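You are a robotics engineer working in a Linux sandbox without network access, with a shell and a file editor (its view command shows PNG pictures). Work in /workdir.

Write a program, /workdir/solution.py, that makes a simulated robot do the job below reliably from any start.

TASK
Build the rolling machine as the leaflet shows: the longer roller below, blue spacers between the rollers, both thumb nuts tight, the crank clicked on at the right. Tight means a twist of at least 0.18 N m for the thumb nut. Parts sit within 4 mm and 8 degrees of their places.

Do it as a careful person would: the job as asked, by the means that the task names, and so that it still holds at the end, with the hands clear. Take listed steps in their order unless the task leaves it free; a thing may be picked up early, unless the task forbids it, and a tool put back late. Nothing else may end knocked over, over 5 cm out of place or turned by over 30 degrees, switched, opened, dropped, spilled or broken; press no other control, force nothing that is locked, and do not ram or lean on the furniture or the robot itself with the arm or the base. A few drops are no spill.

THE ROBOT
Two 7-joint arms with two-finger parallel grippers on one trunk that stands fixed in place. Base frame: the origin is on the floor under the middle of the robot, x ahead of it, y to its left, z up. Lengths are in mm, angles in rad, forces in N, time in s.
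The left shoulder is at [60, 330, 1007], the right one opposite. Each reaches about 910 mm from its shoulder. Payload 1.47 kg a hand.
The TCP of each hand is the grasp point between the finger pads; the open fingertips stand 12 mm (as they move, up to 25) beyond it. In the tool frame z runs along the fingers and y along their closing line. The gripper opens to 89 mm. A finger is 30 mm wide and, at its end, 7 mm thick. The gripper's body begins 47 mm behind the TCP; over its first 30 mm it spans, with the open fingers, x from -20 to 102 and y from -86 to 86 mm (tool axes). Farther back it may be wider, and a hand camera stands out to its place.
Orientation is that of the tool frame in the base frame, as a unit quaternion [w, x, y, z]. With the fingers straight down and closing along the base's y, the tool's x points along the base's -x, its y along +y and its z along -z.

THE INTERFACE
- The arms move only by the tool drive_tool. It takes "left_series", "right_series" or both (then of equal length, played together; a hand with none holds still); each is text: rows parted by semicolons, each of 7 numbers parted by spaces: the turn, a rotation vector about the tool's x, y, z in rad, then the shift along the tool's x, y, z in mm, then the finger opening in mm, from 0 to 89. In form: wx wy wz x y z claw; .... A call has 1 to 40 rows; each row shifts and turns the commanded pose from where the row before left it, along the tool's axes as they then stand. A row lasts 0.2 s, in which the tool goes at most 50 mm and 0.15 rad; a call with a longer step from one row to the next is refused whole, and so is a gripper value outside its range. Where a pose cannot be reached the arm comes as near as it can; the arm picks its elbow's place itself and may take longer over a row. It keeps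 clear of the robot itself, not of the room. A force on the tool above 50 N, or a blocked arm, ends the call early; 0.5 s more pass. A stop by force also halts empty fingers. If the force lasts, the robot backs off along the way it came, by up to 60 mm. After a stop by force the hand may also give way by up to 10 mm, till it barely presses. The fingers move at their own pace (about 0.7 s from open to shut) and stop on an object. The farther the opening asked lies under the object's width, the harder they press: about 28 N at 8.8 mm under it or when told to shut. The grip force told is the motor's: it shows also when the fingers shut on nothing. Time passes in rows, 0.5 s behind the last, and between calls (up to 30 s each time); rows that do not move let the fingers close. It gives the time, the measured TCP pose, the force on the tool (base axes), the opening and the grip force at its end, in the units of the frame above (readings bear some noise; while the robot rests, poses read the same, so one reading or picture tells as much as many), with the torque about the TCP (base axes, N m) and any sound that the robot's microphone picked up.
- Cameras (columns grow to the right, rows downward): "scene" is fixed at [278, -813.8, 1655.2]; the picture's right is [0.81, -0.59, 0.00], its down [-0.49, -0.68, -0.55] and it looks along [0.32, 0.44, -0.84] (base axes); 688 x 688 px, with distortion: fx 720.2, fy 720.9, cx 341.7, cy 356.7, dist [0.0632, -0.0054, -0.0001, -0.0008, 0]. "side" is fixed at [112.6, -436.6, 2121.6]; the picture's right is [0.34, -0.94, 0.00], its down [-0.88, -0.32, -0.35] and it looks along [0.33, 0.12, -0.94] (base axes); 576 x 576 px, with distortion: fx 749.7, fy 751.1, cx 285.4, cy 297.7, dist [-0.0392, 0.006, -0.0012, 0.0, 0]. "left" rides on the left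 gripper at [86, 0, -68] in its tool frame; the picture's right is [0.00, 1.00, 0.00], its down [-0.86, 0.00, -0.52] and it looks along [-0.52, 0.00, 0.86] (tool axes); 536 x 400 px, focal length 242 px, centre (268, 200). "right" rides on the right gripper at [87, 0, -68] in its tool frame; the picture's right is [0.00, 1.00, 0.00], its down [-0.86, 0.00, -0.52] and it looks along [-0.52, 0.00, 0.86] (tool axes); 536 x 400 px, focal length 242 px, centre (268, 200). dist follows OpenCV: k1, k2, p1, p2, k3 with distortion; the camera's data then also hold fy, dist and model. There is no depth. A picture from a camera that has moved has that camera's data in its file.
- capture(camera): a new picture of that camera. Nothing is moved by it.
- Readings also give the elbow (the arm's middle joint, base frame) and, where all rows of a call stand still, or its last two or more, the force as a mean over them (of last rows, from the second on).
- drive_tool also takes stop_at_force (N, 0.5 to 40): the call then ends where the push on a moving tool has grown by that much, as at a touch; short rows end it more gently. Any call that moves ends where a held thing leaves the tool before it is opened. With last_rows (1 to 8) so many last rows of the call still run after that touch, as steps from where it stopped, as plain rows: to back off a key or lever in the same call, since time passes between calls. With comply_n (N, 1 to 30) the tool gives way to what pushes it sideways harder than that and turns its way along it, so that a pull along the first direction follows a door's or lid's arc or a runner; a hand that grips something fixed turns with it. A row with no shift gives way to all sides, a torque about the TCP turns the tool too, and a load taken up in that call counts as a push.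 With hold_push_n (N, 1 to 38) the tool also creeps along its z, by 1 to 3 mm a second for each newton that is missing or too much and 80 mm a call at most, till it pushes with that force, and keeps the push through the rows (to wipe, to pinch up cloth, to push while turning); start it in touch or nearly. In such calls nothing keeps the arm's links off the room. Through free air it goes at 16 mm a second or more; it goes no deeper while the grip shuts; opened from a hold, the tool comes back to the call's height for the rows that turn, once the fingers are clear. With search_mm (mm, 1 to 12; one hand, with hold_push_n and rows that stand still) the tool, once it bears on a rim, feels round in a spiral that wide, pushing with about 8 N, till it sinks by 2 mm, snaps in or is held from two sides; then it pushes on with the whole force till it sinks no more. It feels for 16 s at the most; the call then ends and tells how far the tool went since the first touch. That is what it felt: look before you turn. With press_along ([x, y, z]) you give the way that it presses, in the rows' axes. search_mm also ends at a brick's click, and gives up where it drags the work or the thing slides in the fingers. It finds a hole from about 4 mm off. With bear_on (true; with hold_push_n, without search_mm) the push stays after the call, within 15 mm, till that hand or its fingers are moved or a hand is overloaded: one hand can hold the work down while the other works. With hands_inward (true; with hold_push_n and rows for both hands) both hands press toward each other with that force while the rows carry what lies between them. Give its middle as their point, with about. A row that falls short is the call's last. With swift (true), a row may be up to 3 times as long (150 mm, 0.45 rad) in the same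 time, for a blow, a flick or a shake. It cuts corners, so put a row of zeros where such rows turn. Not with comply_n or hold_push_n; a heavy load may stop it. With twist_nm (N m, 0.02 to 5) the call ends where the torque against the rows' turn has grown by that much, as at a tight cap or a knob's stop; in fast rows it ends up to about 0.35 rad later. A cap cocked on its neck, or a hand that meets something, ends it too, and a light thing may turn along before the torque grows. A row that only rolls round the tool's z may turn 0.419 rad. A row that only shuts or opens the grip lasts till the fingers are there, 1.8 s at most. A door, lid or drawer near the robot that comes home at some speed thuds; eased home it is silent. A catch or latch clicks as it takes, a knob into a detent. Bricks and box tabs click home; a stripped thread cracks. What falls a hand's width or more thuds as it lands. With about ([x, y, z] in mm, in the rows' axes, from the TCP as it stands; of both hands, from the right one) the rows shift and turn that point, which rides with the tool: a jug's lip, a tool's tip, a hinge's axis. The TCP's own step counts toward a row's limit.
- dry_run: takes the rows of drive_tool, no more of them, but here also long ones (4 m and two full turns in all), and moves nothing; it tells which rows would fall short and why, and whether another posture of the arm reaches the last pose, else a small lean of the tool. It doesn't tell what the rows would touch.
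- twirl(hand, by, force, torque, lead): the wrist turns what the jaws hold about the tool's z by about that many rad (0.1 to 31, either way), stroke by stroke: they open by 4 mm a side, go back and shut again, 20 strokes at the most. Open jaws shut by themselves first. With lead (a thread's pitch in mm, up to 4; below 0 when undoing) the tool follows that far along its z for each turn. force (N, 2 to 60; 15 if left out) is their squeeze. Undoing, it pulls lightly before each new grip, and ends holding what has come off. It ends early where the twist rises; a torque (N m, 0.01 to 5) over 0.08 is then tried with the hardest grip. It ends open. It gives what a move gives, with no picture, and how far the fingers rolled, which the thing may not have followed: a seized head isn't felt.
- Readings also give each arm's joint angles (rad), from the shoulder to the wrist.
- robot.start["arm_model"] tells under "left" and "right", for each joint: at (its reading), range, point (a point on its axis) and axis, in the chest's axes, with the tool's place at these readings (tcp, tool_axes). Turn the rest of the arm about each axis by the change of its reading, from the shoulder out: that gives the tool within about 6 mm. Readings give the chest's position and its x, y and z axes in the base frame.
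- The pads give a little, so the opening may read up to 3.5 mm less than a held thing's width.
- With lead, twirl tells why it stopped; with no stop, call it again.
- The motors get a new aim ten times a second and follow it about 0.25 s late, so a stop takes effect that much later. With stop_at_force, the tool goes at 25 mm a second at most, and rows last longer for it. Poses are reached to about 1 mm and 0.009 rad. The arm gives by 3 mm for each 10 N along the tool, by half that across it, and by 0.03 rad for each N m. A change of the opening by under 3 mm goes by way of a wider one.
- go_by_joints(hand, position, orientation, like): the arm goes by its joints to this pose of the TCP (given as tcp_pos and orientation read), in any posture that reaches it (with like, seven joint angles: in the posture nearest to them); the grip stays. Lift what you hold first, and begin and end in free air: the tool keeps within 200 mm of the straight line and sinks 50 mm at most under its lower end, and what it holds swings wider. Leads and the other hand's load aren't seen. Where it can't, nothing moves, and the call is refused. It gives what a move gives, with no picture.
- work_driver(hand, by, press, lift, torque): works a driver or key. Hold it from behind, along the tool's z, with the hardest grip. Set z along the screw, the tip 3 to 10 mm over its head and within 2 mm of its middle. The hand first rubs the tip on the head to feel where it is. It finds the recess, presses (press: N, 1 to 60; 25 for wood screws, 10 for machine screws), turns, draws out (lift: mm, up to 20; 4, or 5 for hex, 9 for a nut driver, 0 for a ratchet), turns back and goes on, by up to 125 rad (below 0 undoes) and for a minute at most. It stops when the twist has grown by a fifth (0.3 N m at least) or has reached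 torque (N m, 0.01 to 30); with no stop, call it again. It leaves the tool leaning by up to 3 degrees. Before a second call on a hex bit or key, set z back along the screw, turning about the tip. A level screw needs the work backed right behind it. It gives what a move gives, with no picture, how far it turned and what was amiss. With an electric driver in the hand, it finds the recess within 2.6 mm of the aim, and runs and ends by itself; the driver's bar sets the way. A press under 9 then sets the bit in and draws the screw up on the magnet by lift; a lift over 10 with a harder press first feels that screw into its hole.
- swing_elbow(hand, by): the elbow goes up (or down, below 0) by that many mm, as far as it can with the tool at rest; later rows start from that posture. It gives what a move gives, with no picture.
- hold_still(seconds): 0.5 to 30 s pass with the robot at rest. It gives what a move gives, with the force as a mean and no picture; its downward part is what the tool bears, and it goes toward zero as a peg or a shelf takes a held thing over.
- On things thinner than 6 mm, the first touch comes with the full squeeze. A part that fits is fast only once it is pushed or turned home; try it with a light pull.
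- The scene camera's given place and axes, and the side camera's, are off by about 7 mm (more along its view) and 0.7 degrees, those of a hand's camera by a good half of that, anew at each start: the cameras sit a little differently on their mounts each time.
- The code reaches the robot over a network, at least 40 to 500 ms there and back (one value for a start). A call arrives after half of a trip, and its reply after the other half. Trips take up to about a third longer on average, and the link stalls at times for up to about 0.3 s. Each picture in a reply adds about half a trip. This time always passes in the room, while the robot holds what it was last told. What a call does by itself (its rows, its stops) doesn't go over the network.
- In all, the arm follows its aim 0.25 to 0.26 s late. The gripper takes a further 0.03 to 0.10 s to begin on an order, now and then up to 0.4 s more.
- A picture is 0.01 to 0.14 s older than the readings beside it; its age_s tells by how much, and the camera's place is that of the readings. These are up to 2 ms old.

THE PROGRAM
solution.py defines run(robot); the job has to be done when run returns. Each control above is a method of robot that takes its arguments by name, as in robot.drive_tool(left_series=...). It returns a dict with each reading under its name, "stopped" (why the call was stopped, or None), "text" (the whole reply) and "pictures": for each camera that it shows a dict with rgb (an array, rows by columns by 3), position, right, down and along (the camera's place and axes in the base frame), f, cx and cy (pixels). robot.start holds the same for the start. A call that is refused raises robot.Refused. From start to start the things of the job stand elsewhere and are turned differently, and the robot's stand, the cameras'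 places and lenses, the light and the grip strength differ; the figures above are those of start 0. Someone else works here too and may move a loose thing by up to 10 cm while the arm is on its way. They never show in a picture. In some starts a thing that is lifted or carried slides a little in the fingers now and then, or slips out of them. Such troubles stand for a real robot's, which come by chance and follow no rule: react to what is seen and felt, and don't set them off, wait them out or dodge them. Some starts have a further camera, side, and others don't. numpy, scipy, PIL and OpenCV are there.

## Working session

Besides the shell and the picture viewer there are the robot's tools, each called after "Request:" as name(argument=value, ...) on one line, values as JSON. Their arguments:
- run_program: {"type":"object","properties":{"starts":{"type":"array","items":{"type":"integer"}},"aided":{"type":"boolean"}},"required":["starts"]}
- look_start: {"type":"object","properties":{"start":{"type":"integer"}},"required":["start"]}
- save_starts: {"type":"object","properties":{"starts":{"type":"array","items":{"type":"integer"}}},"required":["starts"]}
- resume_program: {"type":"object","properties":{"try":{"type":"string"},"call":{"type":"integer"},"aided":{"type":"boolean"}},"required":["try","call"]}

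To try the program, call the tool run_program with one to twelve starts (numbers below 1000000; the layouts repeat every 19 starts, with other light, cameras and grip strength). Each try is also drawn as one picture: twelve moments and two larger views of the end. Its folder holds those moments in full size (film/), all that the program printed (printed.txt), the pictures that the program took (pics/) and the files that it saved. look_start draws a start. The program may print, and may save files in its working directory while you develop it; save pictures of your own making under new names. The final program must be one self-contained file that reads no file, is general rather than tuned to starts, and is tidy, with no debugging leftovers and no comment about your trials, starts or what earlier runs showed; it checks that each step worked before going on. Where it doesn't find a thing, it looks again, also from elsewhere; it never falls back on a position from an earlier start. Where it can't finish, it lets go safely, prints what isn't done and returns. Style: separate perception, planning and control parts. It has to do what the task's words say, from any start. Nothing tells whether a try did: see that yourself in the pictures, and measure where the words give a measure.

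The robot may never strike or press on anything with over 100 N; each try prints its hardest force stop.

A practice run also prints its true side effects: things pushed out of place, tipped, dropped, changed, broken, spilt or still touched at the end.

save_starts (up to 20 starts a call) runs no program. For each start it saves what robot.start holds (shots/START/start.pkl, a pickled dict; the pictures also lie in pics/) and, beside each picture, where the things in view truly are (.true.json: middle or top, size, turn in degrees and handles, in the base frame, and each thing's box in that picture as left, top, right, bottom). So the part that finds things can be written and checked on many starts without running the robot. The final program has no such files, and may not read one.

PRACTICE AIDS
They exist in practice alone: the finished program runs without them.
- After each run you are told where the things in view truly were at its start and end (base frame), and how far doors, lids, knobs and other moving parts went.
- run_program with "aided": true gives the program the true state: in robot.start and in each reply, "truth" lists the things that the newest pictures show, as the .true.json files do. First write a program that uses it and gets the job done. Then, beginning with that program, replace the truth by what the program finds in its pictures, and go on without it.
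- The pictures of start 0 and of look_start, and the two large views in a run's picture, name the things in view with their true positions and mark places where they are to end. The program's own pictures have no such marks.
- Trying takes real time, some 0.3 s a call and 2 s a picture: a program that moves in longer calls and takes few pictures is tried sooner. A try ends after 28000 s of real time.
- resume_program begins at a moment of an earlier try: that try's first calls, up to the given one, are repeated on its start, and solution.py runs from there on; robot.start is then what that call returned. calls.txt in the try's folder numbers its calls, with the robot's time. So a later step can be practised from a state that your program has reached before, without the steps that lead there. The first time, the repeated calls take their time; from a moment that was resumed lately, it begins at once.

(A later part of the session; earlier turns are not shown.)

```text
truly, at the end (base frame, mm): drive roller middle [371.0, -117.0, 762.0], turned -171.0 degrees; plain roller middle [439.0, -97.0, 762.0], turned -171.0 degrees; bridge plate middle [517.0, -84.0, 764.0], turned -81.0 degrees; feed plate middle [611.0, -70.0, 768.0], turned -81.0 degrees; gap spacer middle [402.0, -410.0, 747.0], turned -54.0 degrees; pressure block middle [573.0, -463.0, 749.0], turned -115.0 degrees; gap spacer middle [307.0, -444.0, 747.0], turned -114.0 degrees; pressure block middle [291.0, -239.0, 749.0], turned -175.0 degrees; crank middle [512.0, -523.0, 761.0], turned -83.0 degrees; thumb nut middle [383.0, -515.0, 747.0], turned -41.0 degrees; thumb nut middle [510.0, -630.0, 747.0], turned 153.0 degrees; door panel middle [465.0, 279.0, 776.0], turned -90.0 degrees; roof spot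 middle [310.0, 275.0, 746.0], turned -90.0 degrees; roof spot middle [370.0, 275.0, 746.0], turned -90.0 degrees; roof spot middle [310.0, 215.0, 746.0], turned -90.0 degrees; roof spot middle [370.0, 215.0, 746.0], turned -90.0 degrees
drive9 t 3.2 p [ 327.   300.  1120.1] err [-3.   0.   0.1] [0. 0. 0.] F [0.9, 0.8, 0.3] M [-0.03, 0.03, -0.01] w 88.9 0.2  
joints t 7.3 p [ 499.7 -429.9 1029.8] err [105.8  62.2 -34.5] [  46.58    0.36 -173.75] F [0.5, -0.6, 0.6] M [-0.01, 0.02, -0.03] w 88.9 0.0  
[-0.379, -0.433, 0.105, 2.47, 0.318, 0.618, -0.487]
drive2 t 8.3 p [ 500.4 -440.4 1018. ] err [ 1.7 -0.4  0.4] [-0.3  -0.02 -0.2 ] F [0.8, -0.7, -0.4] M [0.01, 0.01, 0.01] w 88.9 0.0  
SHOT 0
[-0.382, -0.41, 0.094, 2.485, 0.319, 0.578, -0.508]
drive9 t 11.0 p [ 521.  -121.6 1018.2] err [ 2.3 -1.6  0.6] [-0.3  -0.13 -0.2 ] F [0.8, 0.0, 1.1] M [0.04, 0.02, 0.0] w 88.9 0.1  
SHOT 1
[-0.478, -0.344, 0.918, 2.297, 0.059, 0.586, 0.436]
drive4 t 12.7 p [456.3 -85.9 922.6] err [-0.6 -1.9  1. ] [-0.15 -0.29 -0.39] F [-0.1, 0.5, -0.7] M [0.0, -0.02, -0.01] w 88.9 0.1  
SHOT 2
[-0.463, -0.328, 1.087, 2.489, 0.049, 0.456, 0.621]
drive13 t 16.1 p [ 507.1 -335.8  927.2] err [ 0.1 -2.9 -0.7] [-0.26  0.01 -0.08] F [-0.3, -0.9, -1.3] M [0.0, -0.01, -0.04] w 88.9 0.0  
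SHOT 3
[-0.166, -0.017, 0.079, 2.185, 0.202, 1.0, -1.77]
drive13 t 19.5 p [ 481.2 -300.2  931.8] err [ 1.2 -1.2 -0.2] [-0.11  0.11 -0.23] F [0.0, 0.1, 0.0] M [-0.01, -0.02, 0.0] w 88.9 0.3  
SHOT 4
[-0.166, -0.117, 0.23, 2.272, 0.031, 0.986, 0.051]
drive5 t 21.3 p [ 434.7 -299.1  897.6] err [-1.  -0.1 -0. ] [-0.05  0.09 -0.25] F [-0.4, 0.7, -0.2] M [-0.02, 0.0, -0.01] w 88.9 0.0  
SHOT 5
[-0.096, -0.487, 0.262, 2.936, 0.206, 0.168, -0.021]
drive13 t 24.7 p [ 508.5 -270.5  902.4] err [ 1.5 -1.6  0.8] [ 0.01  0.14 -0.11] F [1.2, 0.7, 0.2] M [0.02, -0.01, -0.05] w 88.9 0.1  
SHOT 6
[-1.518, -0.59, 1.695, 2.124, 0.183, 1.031, 1.648]
drive6 t 26.8 p [ 506.5 -368.7  929.8] err [-0.5 -1.3  3. ] [-0.13 -0.06 -0.17] F [0.4, 0.5, 0.0] M [-0.05, -0.05, 0.01] w 88.9 0.1  
SHOT 7
[-1.588, 0.035, 1.395, 2.152, 0.257, 1.047, 1.246]
drive9 t 29.4 p [ 465.6 -320.   927.2] err [ 0.6 -1.8  0.4] [-0.22 -0.06  0.15] F [0.6, 0.2, 0.5] M [0.02, -0.02, 0.0] w 88.9 0.0  
SHOT 8
[-1.258, -0.737, 1.098, 2.477, 0.979, 1.066, 1.878]
drive20 t 34.2 p [ 358.1 -499.1  912. ] err [ 1.2 -0.1  0.4] [-0.34 -0.07 -0.07] F [0.0, 0.0, 0.1] M [0.01, 0.04, 0.0] w 88.9 0.1  
SHOT 9
[-0.773, -0.618, 0.185, 2.864, 0.634, 0.606, -1.08]

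start 13: the program ran to its end; ended at 37 s after 22 calls; force stops 0; side effects: none; picture: runs/005_start13/film.png
truly, at the start (base frame, mm): drive roller middle [427.0, 28.0, 762.0], turned 159.0 degrees; plain roller middle [496.0, 12.0, 762.0], turned 159.0 degrees; bridge plate middle [570.0, -16.0, 764.0], turned -111.0 degrees; feed plate middle [658.0, -50.0, 768.0], turned -111.0 degrees; gap spacer middle [453.0, -390.0, 747.0], turned -68.0 degrees; pressure block middle [725.0, -462.0, 749.0], turned 92.0 degrees; gap spacer middle [405.0, -379.0, 747.0], turned -134.0 degrees; pressure block middle [439.0, -275.0, 749.0], turned -177.0 degrees; crank middle [643.0, -477.0, 761.0], turned -58.0 degrees; thumb nut middle [354.0, -579.0, 747.0], turned -116.0 degrees; thumb nut middle [438.0, -513.0, 747.0], turned 82.0 degrees
truly, at the end (base frame, mm): drive roller middle [427.0, 28.0, 762.0], turned 159.0 degrees; plain roller middle [496.0, 12.0, 762.0], turned 159.0 degrees; bridge plate middle [570.0, -16.0, 764.0], turned -111.0 degrees; feed plate middle [658.0, -50.0, 768.0], turned -111.0 degrees; gap spacer middle [453.0, -390.0, 747.0], turned -68.0 degrees; pressure block middle [725.0, -462.0, 749.0], turned 92.0 degrees; gap spacer middle [405.0, -379.0, 747.0], turned -134.0 degrees; pressure block middle [439.0, -275.0, 749.0], turned -177.0 degrees; crank middle [643.0, -477.0, 761.0], turned -58.0 degrees; thumb nut middle [354.0, -579.0, 747.0], turned -116.0 degrees; thumb nut middle [438.0, -513.0, 747.0], turned 82.0 degrees; roof spot middle [360.0, 325.0, 746.0], turned -90.0 degrees; roof spot middle [360.0, 265.0, 746.0], turned -90.0 degrees; roof spot middle [420.0, 325.0, 746.0], turned -90.0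 degrees; roof spot middle [420.0, 265.0, 746.0], turned -90.0 degrees; roof spot middle [360.0, 205.0, 746.0], turned -90.0 degrees
drive8 t 3.0 p [ 329.8  301.1 1115.9] err [-0.2  1.1 -4.1] [0. 0. 0.] F [0.1, -0.7, -0.8] M [0.0, -0.02, 0.0] w 88.9 0.1  
joints t 7.2 p [ 499.8 -430.  1029.6] err [ 177.3   64.  -109.7] [  46.42   -0.   -173.79] F [-0.5, 0.5, -0.6] M [-0.01, 0.0, -0.01] w 88.7 0.0  
[-0.386, -0.433, 0.113, 2.468, 0.318, 0.618, -0.485]
drive2 t 8.3 p [ 498.9 -439.5 1016.6] err [ 0.2  0.5 -1. ] [0.11 0.09 0.03] F [0.7, -0.4, 0.1] M [0.0, 0.04, 0.04] w 88.7 0.1  
SHOT 0
[-0.38, -0.41, 0.091, 2.487, 0.332, 0.583, -0.522]
drive9 t 11.2 p [ 520.8 -116.8 1018.3] err [2.1 3.2 0.7] [0.   0.09 0.  ] F [1.1, -0.4, -0.1] M [0.01, 0.0, -0.04] w 88.7 0.0  
SHOT 1
[-0.478, -0.339, 0.925, 2.29, 0.061, 0.588, 0.44]
drive5 t 13.2 p [512.1 -17.  922.3] err [ 2.2 -1.   0.7] [-0.17 -0.29 -0.27] F [-1.0, 0.0, 1.0] M [0.0, 0.0, -0.03] w 88.7 0.1  
SHOT 2
[-1.332, -0.29, 1.967, 2.173, -0.03, 0.51, 0.726]
drive13 t 16.9 p [ 559.3 -266.2  928.8] err [-0.7 -1.3  0.9] [ 0.31 -0.05 -0.33] F [-0.5, 0.2, -0.2] M [0.02, -0.03, -0.02] w 88.7 0.1  
SHOT 3
[-2.075, -0.288, 2.047, 1.976, 0.496, 1.087, -1.822]
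drive13 t 20.6 p [ 534.  -230.9  933. ] err [1.  0.1 1. ] [-0.23 -0.23  0.11] F [-0.3, 0.0, 0.2] M [0.03, 0.0, -0.04] w 88.7 0.1  
SHOT 4
[-1.614, -0.489, 1.66, 2.019, 0.538, 1.133, -0.19]
drive5 t 22.6 p [ 489.1 -231.5  898.3] err [ 0.4 -0.5  0.7] [ 0.28 -0.16 -0.16] F [-0.3, -0.3, 0.4] M [0.01, 0.05, -0.03] w 88.7 0.1  
SHOT 5
[-0.834, -0.494, 1.234, 2.646, 0.97, 0.284, -0.412]
drive13 t 26.3 p [ 560.5 -200.9  903.1] err [ 0.5 -0.   1.5] [ 0.09  0.06 -0.1 ] F [0.1, -0.2, 0.2] M [0.02, 0.01, 0.02] w 88.7 0.0  
SHOT 6
[-1.656, -1.136, 1.607, 1.766, 0.717, 1.365, 1.395]
drive6 t 28.7 p [ 563.  -298.   928.9] err [3.  1.4 2.1] [0.19 0.08 0.01] F [-0.4, -0.2, 0.2] M [0.01, 0.0, 0.02] w 88.7 0.1  
SHOT 7
[-1.984, -0.705, 1.649, 1.909, 0.969, 1.415, 0.939]
drive9 t 31.6 p [ 519.7 -250.   928.3] err [1.7 0.2 1.5] [ 0.17 -0.19  0.18] F [0.5, -0.2, 0.1] M [0.02, -0.03, 0.0] w 88.7 0.0  
SHOT 8
[-1.47, -0.986, 1.311, 2.265, 1.215, 1.278, 1.944]
drive20 t 36.6 p [ 410.2 -432.4  910.9] err [ 0.3 -1.4 -0.7] [ 0.14  0.18 -0.09] F [0.1, 0.2, -0.2] M [-0.02, 0.0, 0.0] w 88.7 0.1  
SHOT 9
[-1.058, -0.698, 0.761, 2.786, 1.026, 0.714, -1.075]

start 15: the program ran to its end; ended at 34 s after 22 calls; force stops 0; side effects: none; picture: runs/005_start15/film.png
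truly, at the start (base frame, mm): drive roller middle [426.0, -85.0, 762.0], turned -161.0 degrees; plain roller middle [489.0, -54.0, 762.0], turned -161.0 degrees; bridge plate middle [564.0, -28.0, 764.0], turned -71.0 degrees; feed plate middle [654.0, 2.0, 768.0], turned -71.0 degrees; gap spacer middle [392.0, -417.0, 747.0], turned -93.0 degrees; pressure block middle [515.0, -367.0, 749.0], turned -52.0 degrees; gap spacer middle [459.0, -567.0, 747.0], turned -128.0 degrees; pressure block middle [544.0, -502.0, 749.0], turned -140.0 degrees; crank middle [619.0, -507.0, 761.0], turned -87.0 degrees; thumb nut middle [491.0, -446.0, 747.0], turned -76.0 degrees; thumb nut middle [605.0, -584.0, 747.0], turned -167.0 degrees; parts rack middle [547.0, -34.0, 750.0], turned -71.0 degrees; roof spot middle [410.0, 205.0, 746.0], turned -90.0 degrees; chimney middle [555.0, 198.0, 771.0], turned -90.0 degrees; roof spot middle [470.0, 205.0, 746.0], turned -90.0 degrees
truly, at the end (base frame, mm): drive roller middle [426.0, -85.0, 762.0], turned -161.0 degrees; plain roller middle [489.0, -54.0, 762.0], turned -161.0 degrees; bridge plate middle [564.0, -28.0, 764.0], turned -71.0 degrees; feed plate middle [654.0, 2.0, 768.0], turned -71.0 degrees; gap spacer middle [392.0, -417.0, 747.0], turned -93.0 degrees; pressure block middle [515.0, -367.0, 749.0], turned -52.0 degrees; gap spacer middle [459.0, -567.0, 747.0], turned -128.0 degrees; pressure block middle [544.0, -502.0, 749.0], turned -140.0 degrees; crank middle [619.0, -507.0, 761.0], turned -87.0 degrees; thumb nut middle [491.0, -446.0, 747.0], turned -76.0 degrees; thumb nut middle [605.0, -584.0, 747.0], turned -167.0 degrees; roof spot middle [410.0, 325.0, 746.0], turned -90.0 degrees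; roof spot middle [410.0, 265.0, 746.0], turned -90.0 degrees; roof spot middle [410.0, 205.0, 746.0], turned -90.0 degrees; roof spot middle [470.0, 325.0, 746.0], turned -90.0 degrees; roof spot middle [470.0, 265.0, 746.0], turned -90.0 degrees
drive8 t 3.0 p [ 331.3  299.4 1122.9] err [ 1.3 -0.6  2.9] [0. 0. 0.] F [-0.3, 0.0, 0.0] M [0.01, 0.02, 0.02] w 88.6 0.1  
joints t 7.0 p [ 500.  -429.7 1030.3] err [118.6  85.3 -38.4] [  46.58    0.36 -173.75] F [-0.2, 0.2, -0.4] M [0.01, 0.01, -0.02] w 88.7 0.0  
[-0.377, -0.433, 0.105, 2.466, 0.314, 0.62, -0.483]
drive2 t 8.0 p [ 498.6 -440.1 1017.1] err [-0.1 -0.1 -0.5] [-0.35  0.09 -0.45] F [0.0, 0.5, 0.4] M [0.0, -0.01, 0.02] w 88.7 0.1  
SHOT 0
[-0.38, -0.415, 0.093, 2.491, 0.314, 0.578, -0.503]
drive9 t 10.7 p [ 518.6 -122.8 1015.5] err [-0.1 -2.8 -2.1] [-0.38  0.09 -0.34] F [0.2, 0.0, -1.1] M [0.03, 0.0, 0.02] w 88.7 0.1  
SHOT 1
[-0.471, -0.351, 0.911, 2.307, 0.068, 0.583, 0.431]
drive4 t 12.3 p [502.3 -28.2 919.8] err [-1.6 -0.2 -1.8] [-0.31  0.18 -0.19] F [0.1, 0.3, -0.7] M [0.02, 0.03, 0.04] w 88.7 0.1  
SHOT 2
[-1.241, -0.248, 1.878, 2.227, -0.079, 0.501, 0.75]
drive13 t 15.7 p [ 555.1 -280.4  926.4] err [ 1.1 -3.5 -1.5] [-0.18  0.1  -0.24] F [0.1, 0.2, 0.2] M [0.01, 0.01, 0.0] w 88.7 0.1  
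SHOT 3
[-1.229, 0.592, 1.447, 1.995, -0.476, 1.079, -1.152]
drive13 t 19.0 p [ 527.7 -243.7  931.1] err [ 0.7 -0.7 -0.9] [0.11 0.11 0.  ] F [-0.4, 1.0, -0.4] M [-0.02, -0.01, 0.01] w 88.7 0.0  
SHOT 4
[-0.995, 0.157, 1.22, 2.077, -0.171, 1.016, 0.312]
drive5 t 20.8 p [ 481.1 -246.7  898.2] err [-1.6 -3.7  0.6] [-0.05 -0.02 -0.25] F [0.7, 0.7, 0.3] M [0.0, 0.0, 0.02] w 88.7 0.1  
SHOT 5
[-0.623, -0.396, 0.983, 2.717, 0.693, 0.199, -0.244]
drive13 t 24.2 p [ 554.3 -213.3  901.9] err [ 0.3 -0.4  0.3] [-0.4  -0.08  0.02] F [0.6, -0.3, -1.0] M [0.01, 0.01, 0.0] w 88.7 0.0  
SHOT 6
[-1.641, -1.025, 1.665, 1.826, 0.606, 1.278, 1.442]
drive6 t 26.3 p [ 554.4 -312.1  927.7] err [ 0.4 -0.7  0.9] [ 0.12  0.17 -0.06] F [-0.1, -0.4, -0.3] M [0.0, 0.01, -0.01] w 88.7 0.0  
SHOT 7
[-1.998, -0.562, 1.714, 1.953, 0.841, 1.316, 0.976]
drive9 t 28.8 p [ 512.  -262.7  925.9] err [-0.  -0.5 -0.9] [-0.03 -0.25  0.04] F [-0.2, 0.3, 0.6] M [0.0, -0.02, -0.02] w 88.7 0.0  
SHOT 8
[-1.414, -0.857, 1.306, 2.309, 1.124, 1.157, 1.958]
drive20 t 33.6 p [ 404.9 -444.8  912.5] err [ 1.  -1.8  0.9] [-0.14 -0.07  0.09] F [-0.3, 0.2, 0.5] M [-0.02, 0.01, 0.0] w 88.7 0.1  
SHOT 9
[-0.906, -0.621, 0.581, 2.806, 0.887, 0.62, -1.026]

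start 16: the program ran to its end; ended at 33 s after 22 calls; force stops 0; side effects: none; picture: runs/005_start16/film.png
truly, at the start (base frame, mm): drive roller middle [372.0, -47.0, 762.0], turned 173.0 degrees; plain roller middle [443.0, -46.0, 762.0], turned 173.0 degrees; bridge plate middle [522.0, -56.0, 764.0], turned -97.0 degrees; feed plate middle [616.0, -67.0, 768.0], turned -97.0 degrees; gap spacer middle [377.0, -381.0, 747.0], turned -26.0 degrees; pressure block middle [341.0, -321.0, 749.0], turned 171.0 degrees; gap spacer middle [449.0, -415.0, 747.0], turned -71.0 degrees; pressure block middle [425.0, -485.0, 749.0], turned -7.0 degrees; crank middle [553.0, -428.0, 761.0], turned -88.0 degrees; thumb nut middle [335.0, -557.0, 747.0], turned -86.0 degrees; thumb nut middle [382.0, -443.0, 747.0], turned -67.0 degrees; parts rack middle [504.0, -54.0, 750.0], turned -97.0 degrees; chimney middle [455.0, 198.0, 771.0], turned -90.0 degrees; roof spot middle [370.0, 205.0, 746.0], turned -90.0 degrees; roof spot middle [310.0, 205.0, 746.0], turned -90.0 degrees; window panel middle [465.0, 229.0, 767.0], turned -90.0 degrees
truly, at the end (base frame, mm): drive roller middle [372.0, -47.0, 762.0], turned 173.0 degrees; plain roller middle [443.0, -46.0, 762.0], turned 173.0 degrees; bridge plate middle [522.0, -56.0, 764.0], turned -97.0 degrees; feed plate middle [616.0, -67.0, 768.0], turned -97.0 degrees; gap spacer middle [377.0, -381.0, 747.0], turned -26.0 degrees; pressure block middle [341.0, -321.0, 749.0], turned 171.0 degrees; gap spacer middle [449.0, -415.0, 747.0], turned -71.0 degrees; pressure block middle [425.0, -485.0, 749.0], turned -7.0 degrees; crank middle [553.0, -428.0, 761.0], turned -88.0 degrees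; thumb nut middle [335.0, -557.0, 747.0], turned -86.0 degrees; thumb nut middle [382.0, -443.0, 747.0], turned -67.0 degrees; door panel middle [465.0, 329.0, 776.0], turned -90.0 degrees; roof spot middle [310.0, 325.0, 746.0], turned -90.0 degrees; roof spot middle [310.0, 265.0, 746.0], turned -90.0 degrees; roof spot middle [370.0, 325.0, 746.0], turned -90.0 degrees; roof spot middle [370.0, 265.0, 746.0], turned -90.0 degrees
drive9 t 3.2 p [ 329.9  299.  1121.5] err [-0.1 -1.   1.5] [0. 0. 0.] F [-0.7, -0.4, -0.3] M [0.0, -0.01, 0.05] w 88.7 0.0  
joints t 7.2 p [ 500.1 -430.  1029.9] err [118.4  19.2 -87.3] [  46.58   -0.18 -173.75] F [-1.2, 0.0, -1.1] M [0.0, 0.0, -0.01] w 89.0 0.0  
[-0.37, -0.433, 0.099, 2.47, 0.305, 0.614, -0.476]
drive2 t 8.2 p [ 499.1 -440.1 1018.1] err [ 0.4 -0.1  0.5] [-0.   -0.02  0.  ] F [0.9, 0.7, -0.7] M [-0.01, 0.0, 0.02] w 89.0 0.1  
SHOT 0
[-0.367, -0.412, 0.075, 2.487, 0.319, 0.583, -0.513]
drive9 t 10.6 p [ 518.4 -119.5 1018.8] err [-0.3  0.5  1.2] [-0.11 -0.02 -0.03] F [-0.1, -0.4, 0.1] M [0.01, -0.05, -0.01] w 89.0 0.0  
SHOT 1
[-0.456, -0.347, 0.901, 2.3, 0.065, 0.588, 0.435]
drive4 t 12.1 p [462.3 -53.6 923.2] err [0.4 2.4 1.6] [-0.06  0.04 -0.25] F [-0.2, -0.4, 0.1] M [-0.01, 0.03, -0.02] w 89.0 0.1  
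SHOT 2
[-0.623, -0.272, 1.286, 2.396, -0.033, 0.482, 0.728]
drive13 t 15.5 p [ 512.3 -305.5  928.2] err [ 0.3 -0.6  0.3] [ 0.22  0.02 -0.24] F [0.2, -0.3, -0.3] M [0.0, 0.02, 0.02] w 89.0 0.1  
SHOT 3
[-0.253, -0.009, 0.229, 2.175, 0.215, 0.991, -1.71]
drive13 t 18.7 p [ 485.8 -271.7  933.2] err [ 0.8 -0.7  1.2] [0.11 0.11 0.  ] F [0.8, -0.5, -1.0] M [-0.01, 0.01, 0.01] w 89.0 0.1  
SHOT 4
[-0.23, -0.098, 0.358, 2.244, 0.044, 0.991, 0.101]
drive5 t 20.4 p [ 442.2 -270.8  898.8] err [1.5 0.2 1.2] [ 0.39 -0.02 -0.13] F [0.0, -0.5, -0.9] M [0.02, -0.03, -0.01] w 89.0 0.0  
SHOT 5
[-0.136, -0.457, 0.4, 2.896, 0.258, 0.166, 0.03]
drive13 t 23.6 p [ 512.7 -240.4  903. ] err [0.7 0.5 1.4] [0.17 0.18 0.04] F [0.8, -0.6, -0.2] M [0.0, -0.02, 0.01] w 89.0 0.0  
SHOT 6
[-1.518, -0.665, 1.717, 2.061, 0.265, 1.087, 1.635]
drive6 t 25.6 p [ 510.3 -339.   928.4] err [-1.7  0.4  1.6] [0.36 0.08 0.01] F [0.5, 0.3, -0.6] M [-0.01, -0.01, -0.01] w 89.0 0.0  
SHOT 7
[-1.822, -0.087, 1.66, 2.15, 0.403, 1.068, 1.194]
drive9 t 28.1 p [ 470.4 -290.6  927.7] err [ 0.4 -0.4  0.9] [ 0.29 -0.02 -0.16] F [-0.2, -0.1, 0.2] M [-0.01, 0.01, -0.01] w 89.0 0.0  
SHOT 8
[-1.211, -0.745, 1.124, 2.461, 0.993, 1.061, 1.955]
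drive20 t 32.7 p [ 362.9 -471.2  912.1] err [ 1.  -0.2  0.5] [0.2  0.04 0.16] F [-0.7, -0.9, -0.8] M [0.02, 0.0, 0.02] w 89.0 0.0  
SHOT 9
[-0.705, -0.674, 0.213, 2.901, 0.634, 0.607, -0.988]

start 17: the program ran to its end; ended at 38 s after 22 calls; force stops 0; side effects: none; picture: runs/005_start17/film.png
truly, at the start (base frame, mm): drive roller middle [411.0, -63.0, 762.0], turned 170.0 degrees; plain roller middle [482.0, -65.0, 762.0], turned 170.0 degrees; bridge plate middle [560.0, -78.0, 764.0], turned -100.0 degrees; feed plate middle [653.0, -94.0, 768.0], turned -100.0 degrees; gap spacer middle [476.0, -397.0, 747.0], turned -5.0 degrees; pressure block middle [407.0, -356.0, 749.0], turned -142.0 degrees; gap spacer middle [541.0, -502.0, 747.0], turned -53.0 degrees; pressure block middle [711.0, -240.0, 749.0], turned -141.0 degrees; crank middle [739.0, -508.0, 761.0], turned -90.0 degrees; thumb nut middle [538.0, -551.0, 747.0], turned -20.0 degrees; thumb nut middle [427.0, -581.0, 747.0], turned -119.0 degrees; parts rack middle [542.0, -75.0, 750.0], turned -100.0 degrees; roof spot middle [410.0, 155.0, 746.0], turned -90.0 degrees; chimney middle [555.0, 148.0, 771.0], turned -90.0 degrees; roof spot middle [470.0, 155.0, 746.0], turned -90.0 degrees; window panel middle [565.0, 179.0, 767.0], turned -90.0 degrees
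truly, at the end (base frame, mm): drive roller middle [411.0, -63.0, 762.0], turned 170.0 degrees; plain roller middle [482.0, -65.0, 762.0], turned 170.0 degrees; bridge plate middle [560.0, -78.0, 764.0], turned -100.0 degrees; feed plate middle [653.0, -94.0, 768.0], turned -100.0 degrees; gap spacer middle [476.0, -397.0, 747.0], turned -5.0 degrees; pressure block middle [407.0, -356.0, 749.0], turned -142.0 degrees; gap spacer middle [541.0, -502.0, 747.0], turned -53.0 degrees; pressure block middle [711.0, -240.0, 749.0], turned -141.0 degrees; crank middle [739.0, -508.0, 761.0], turned -90.0 degrees; thumb nut middle [538.0, -551.0, 747.0], turned -20.0 degrees; thumb nut middle [427.0, -581.0, 747.0], turned -119.0 degrees; roof spot middle [410.0, 275.0, 746.0], turned -90.0 degrees; roof spot middle [410.0, 215.0, 746.0], turned -90.0 degrees; roof spot middle [470.0, 275.0, 746.0], turned -90.0 degrees; roof spot middle [470.0, 215.0, 746.0], turned -90.0 degrees; roof spot middle [410.0, 155.0, 746.0], turned -90.0 degrees
drive9 t 2.5 p [ 330.3  297.8 1118.9] err [ 0.3 -2.2 -1.1] [-0.23  0.   -0.11] F [-0.9, 0.3, -0.5] M [-0.01, 0.0, -0.01] w 88.8 0.0  
joints t 6.7 p [ 500.1 -430.  1030.6] err [157.6  98.1 -26. ] [-46.42  -0.18 173.79] F [-0.1, 0.3, 0.6] M [0.0, 0.01, 0.05] w 88.8 0.0  
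[-0.375, -0.433, 0.105, 2.466, 0.307, 0.62, -0.475]
drive2 t 7.9 p [ 498.7 -439.3 1017.7] err [0.  0.7 0.1] [ 0.06  0.09 -0.22] F [-0.4, 0.1, 1.4] M [0.01, 0.01, 0.0] w 88.8 0.0  
SHOT 0
[-0.37, -0.412, 0.082, 2.487, 0.321, 0.585, -0.511]
drive9 t 11.0 p [ 519.2 -118.8 1015.3] err [ 0.5  1.2 -2.3] [-0.14 -0.02  0.08] F [-0.7, 0.4, -0.7] M [-0.02, -0.01, -0.02] w 88.8 0.1  
SHOT 1
[-0.469, -0.34, 0.916, 2.304, 0.058, 0.578, 0.442]
drive4 t 13.1 p [500.7 -78.6 919.9] err [ 0.8 -0.6 -1.7] [-0.09 -0.29 -0.14] F [0.1, -1.3, 0.1] M [-0.02, -0.03, -0.01] w 88.8 0.2  
SHOT 2
[-0.855, -0.134, 1.417, 2.351, -0.248, 0.454, 0.791]
drive13 t 16.9 p [ 548.7 -327.5  928.2] err [-1.3 -0.6  0.3] [ 0.23 -0.    0.  ] F [-0.4, 0.0, 0.0] M [-0.01, 0.01, 0.0] w 88.8 0.0  
SHOT 3
[-0.529, 0.122, 0.478, 2.032, 0.143, 1.014, -1.7]
drive13 t 20.7 p [ 522.7 -293.6  931. ] err [-0.3 -0.6 -1. ] [-0.11 -0.23  0.11] F [0.3, 0.1, 0.2] M [0.01, -0.04, 0.0] w 88.8 0.1  
SHOT 4
[-0.384, 0.019, 0.466, 2.129, -0.014, 0.993, 0.089]
drive5 t 22.9 p [ 477.9 -293.   897.4] err [-0.8  0.  -0.2] [ 0.05 -0.13  0.25] F [-0.2, -0.2, -0.3] M [-0.01, -0.02, 0.02] w 88.8 0.1  
SHOT 5
[-0.272, -0.319, 0.454, 2.793, 0.344, 0.126, -0.138]
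drive13 t 26.8 p [ 549.9 -263.3  901.6] err [-0.1 -0.4 -0. ] [ 0.25 -0.1  -0.06] F [0.7, 0.0, -0.1] M [0.0, -0.01, 0.01] w 88.8 0.1  
SHOT 6
[-1.698, -0.719, 1.798, 1.958, 0.304, 1.082, 1.56]
drive6 t 29.2 p [ 549.9 -361.6  926.1] err [-0.1 -0.2 -0.7] [ 0.11 -0.04  0.32] F [-0.3, 0.0, -0.7] M [0.07, -0.03, 0.01] w 88.8 0.0  
SHOT 7
[-2.222, -0.361, 1.932, 1.965, 0.637, 1.206, 1.0]
drive9 t 32.3 p [ 507.1 -313.2  926.5] err [-0.9 -1.  -0.3] [-0.13 -0.26 -0.11] F [0.8, 0.6, 0.4] M [-0.02, -0.03, -0.01] w 88.8 0.0  
SHOT 8
[-1.337, -0.543, 1.229, 2.361, 0.866, 0.93, 1.993]
drive20 t 37.5 p [ 400.2 -493.6  910.6] err [ 0.3 -0.6 -1. ] [-0.07  0.18  0.34] F [-0.3, 0.1, -1.0] M [0.02, 0.0, 0.03] w 88.8 0.0  
SHOT 9
[-0.744, -0.468, 0.253, 2.768, 0.656, 0.532, -1.025]
```

```bash
cd /workdir; ls runs
```

```text
002_start0
003_start0
004_start0
005_start1
005_start10
005_start11
005_start13
005_start15
005_start16
005_start17
005_start2
005_start4
005_start7
```

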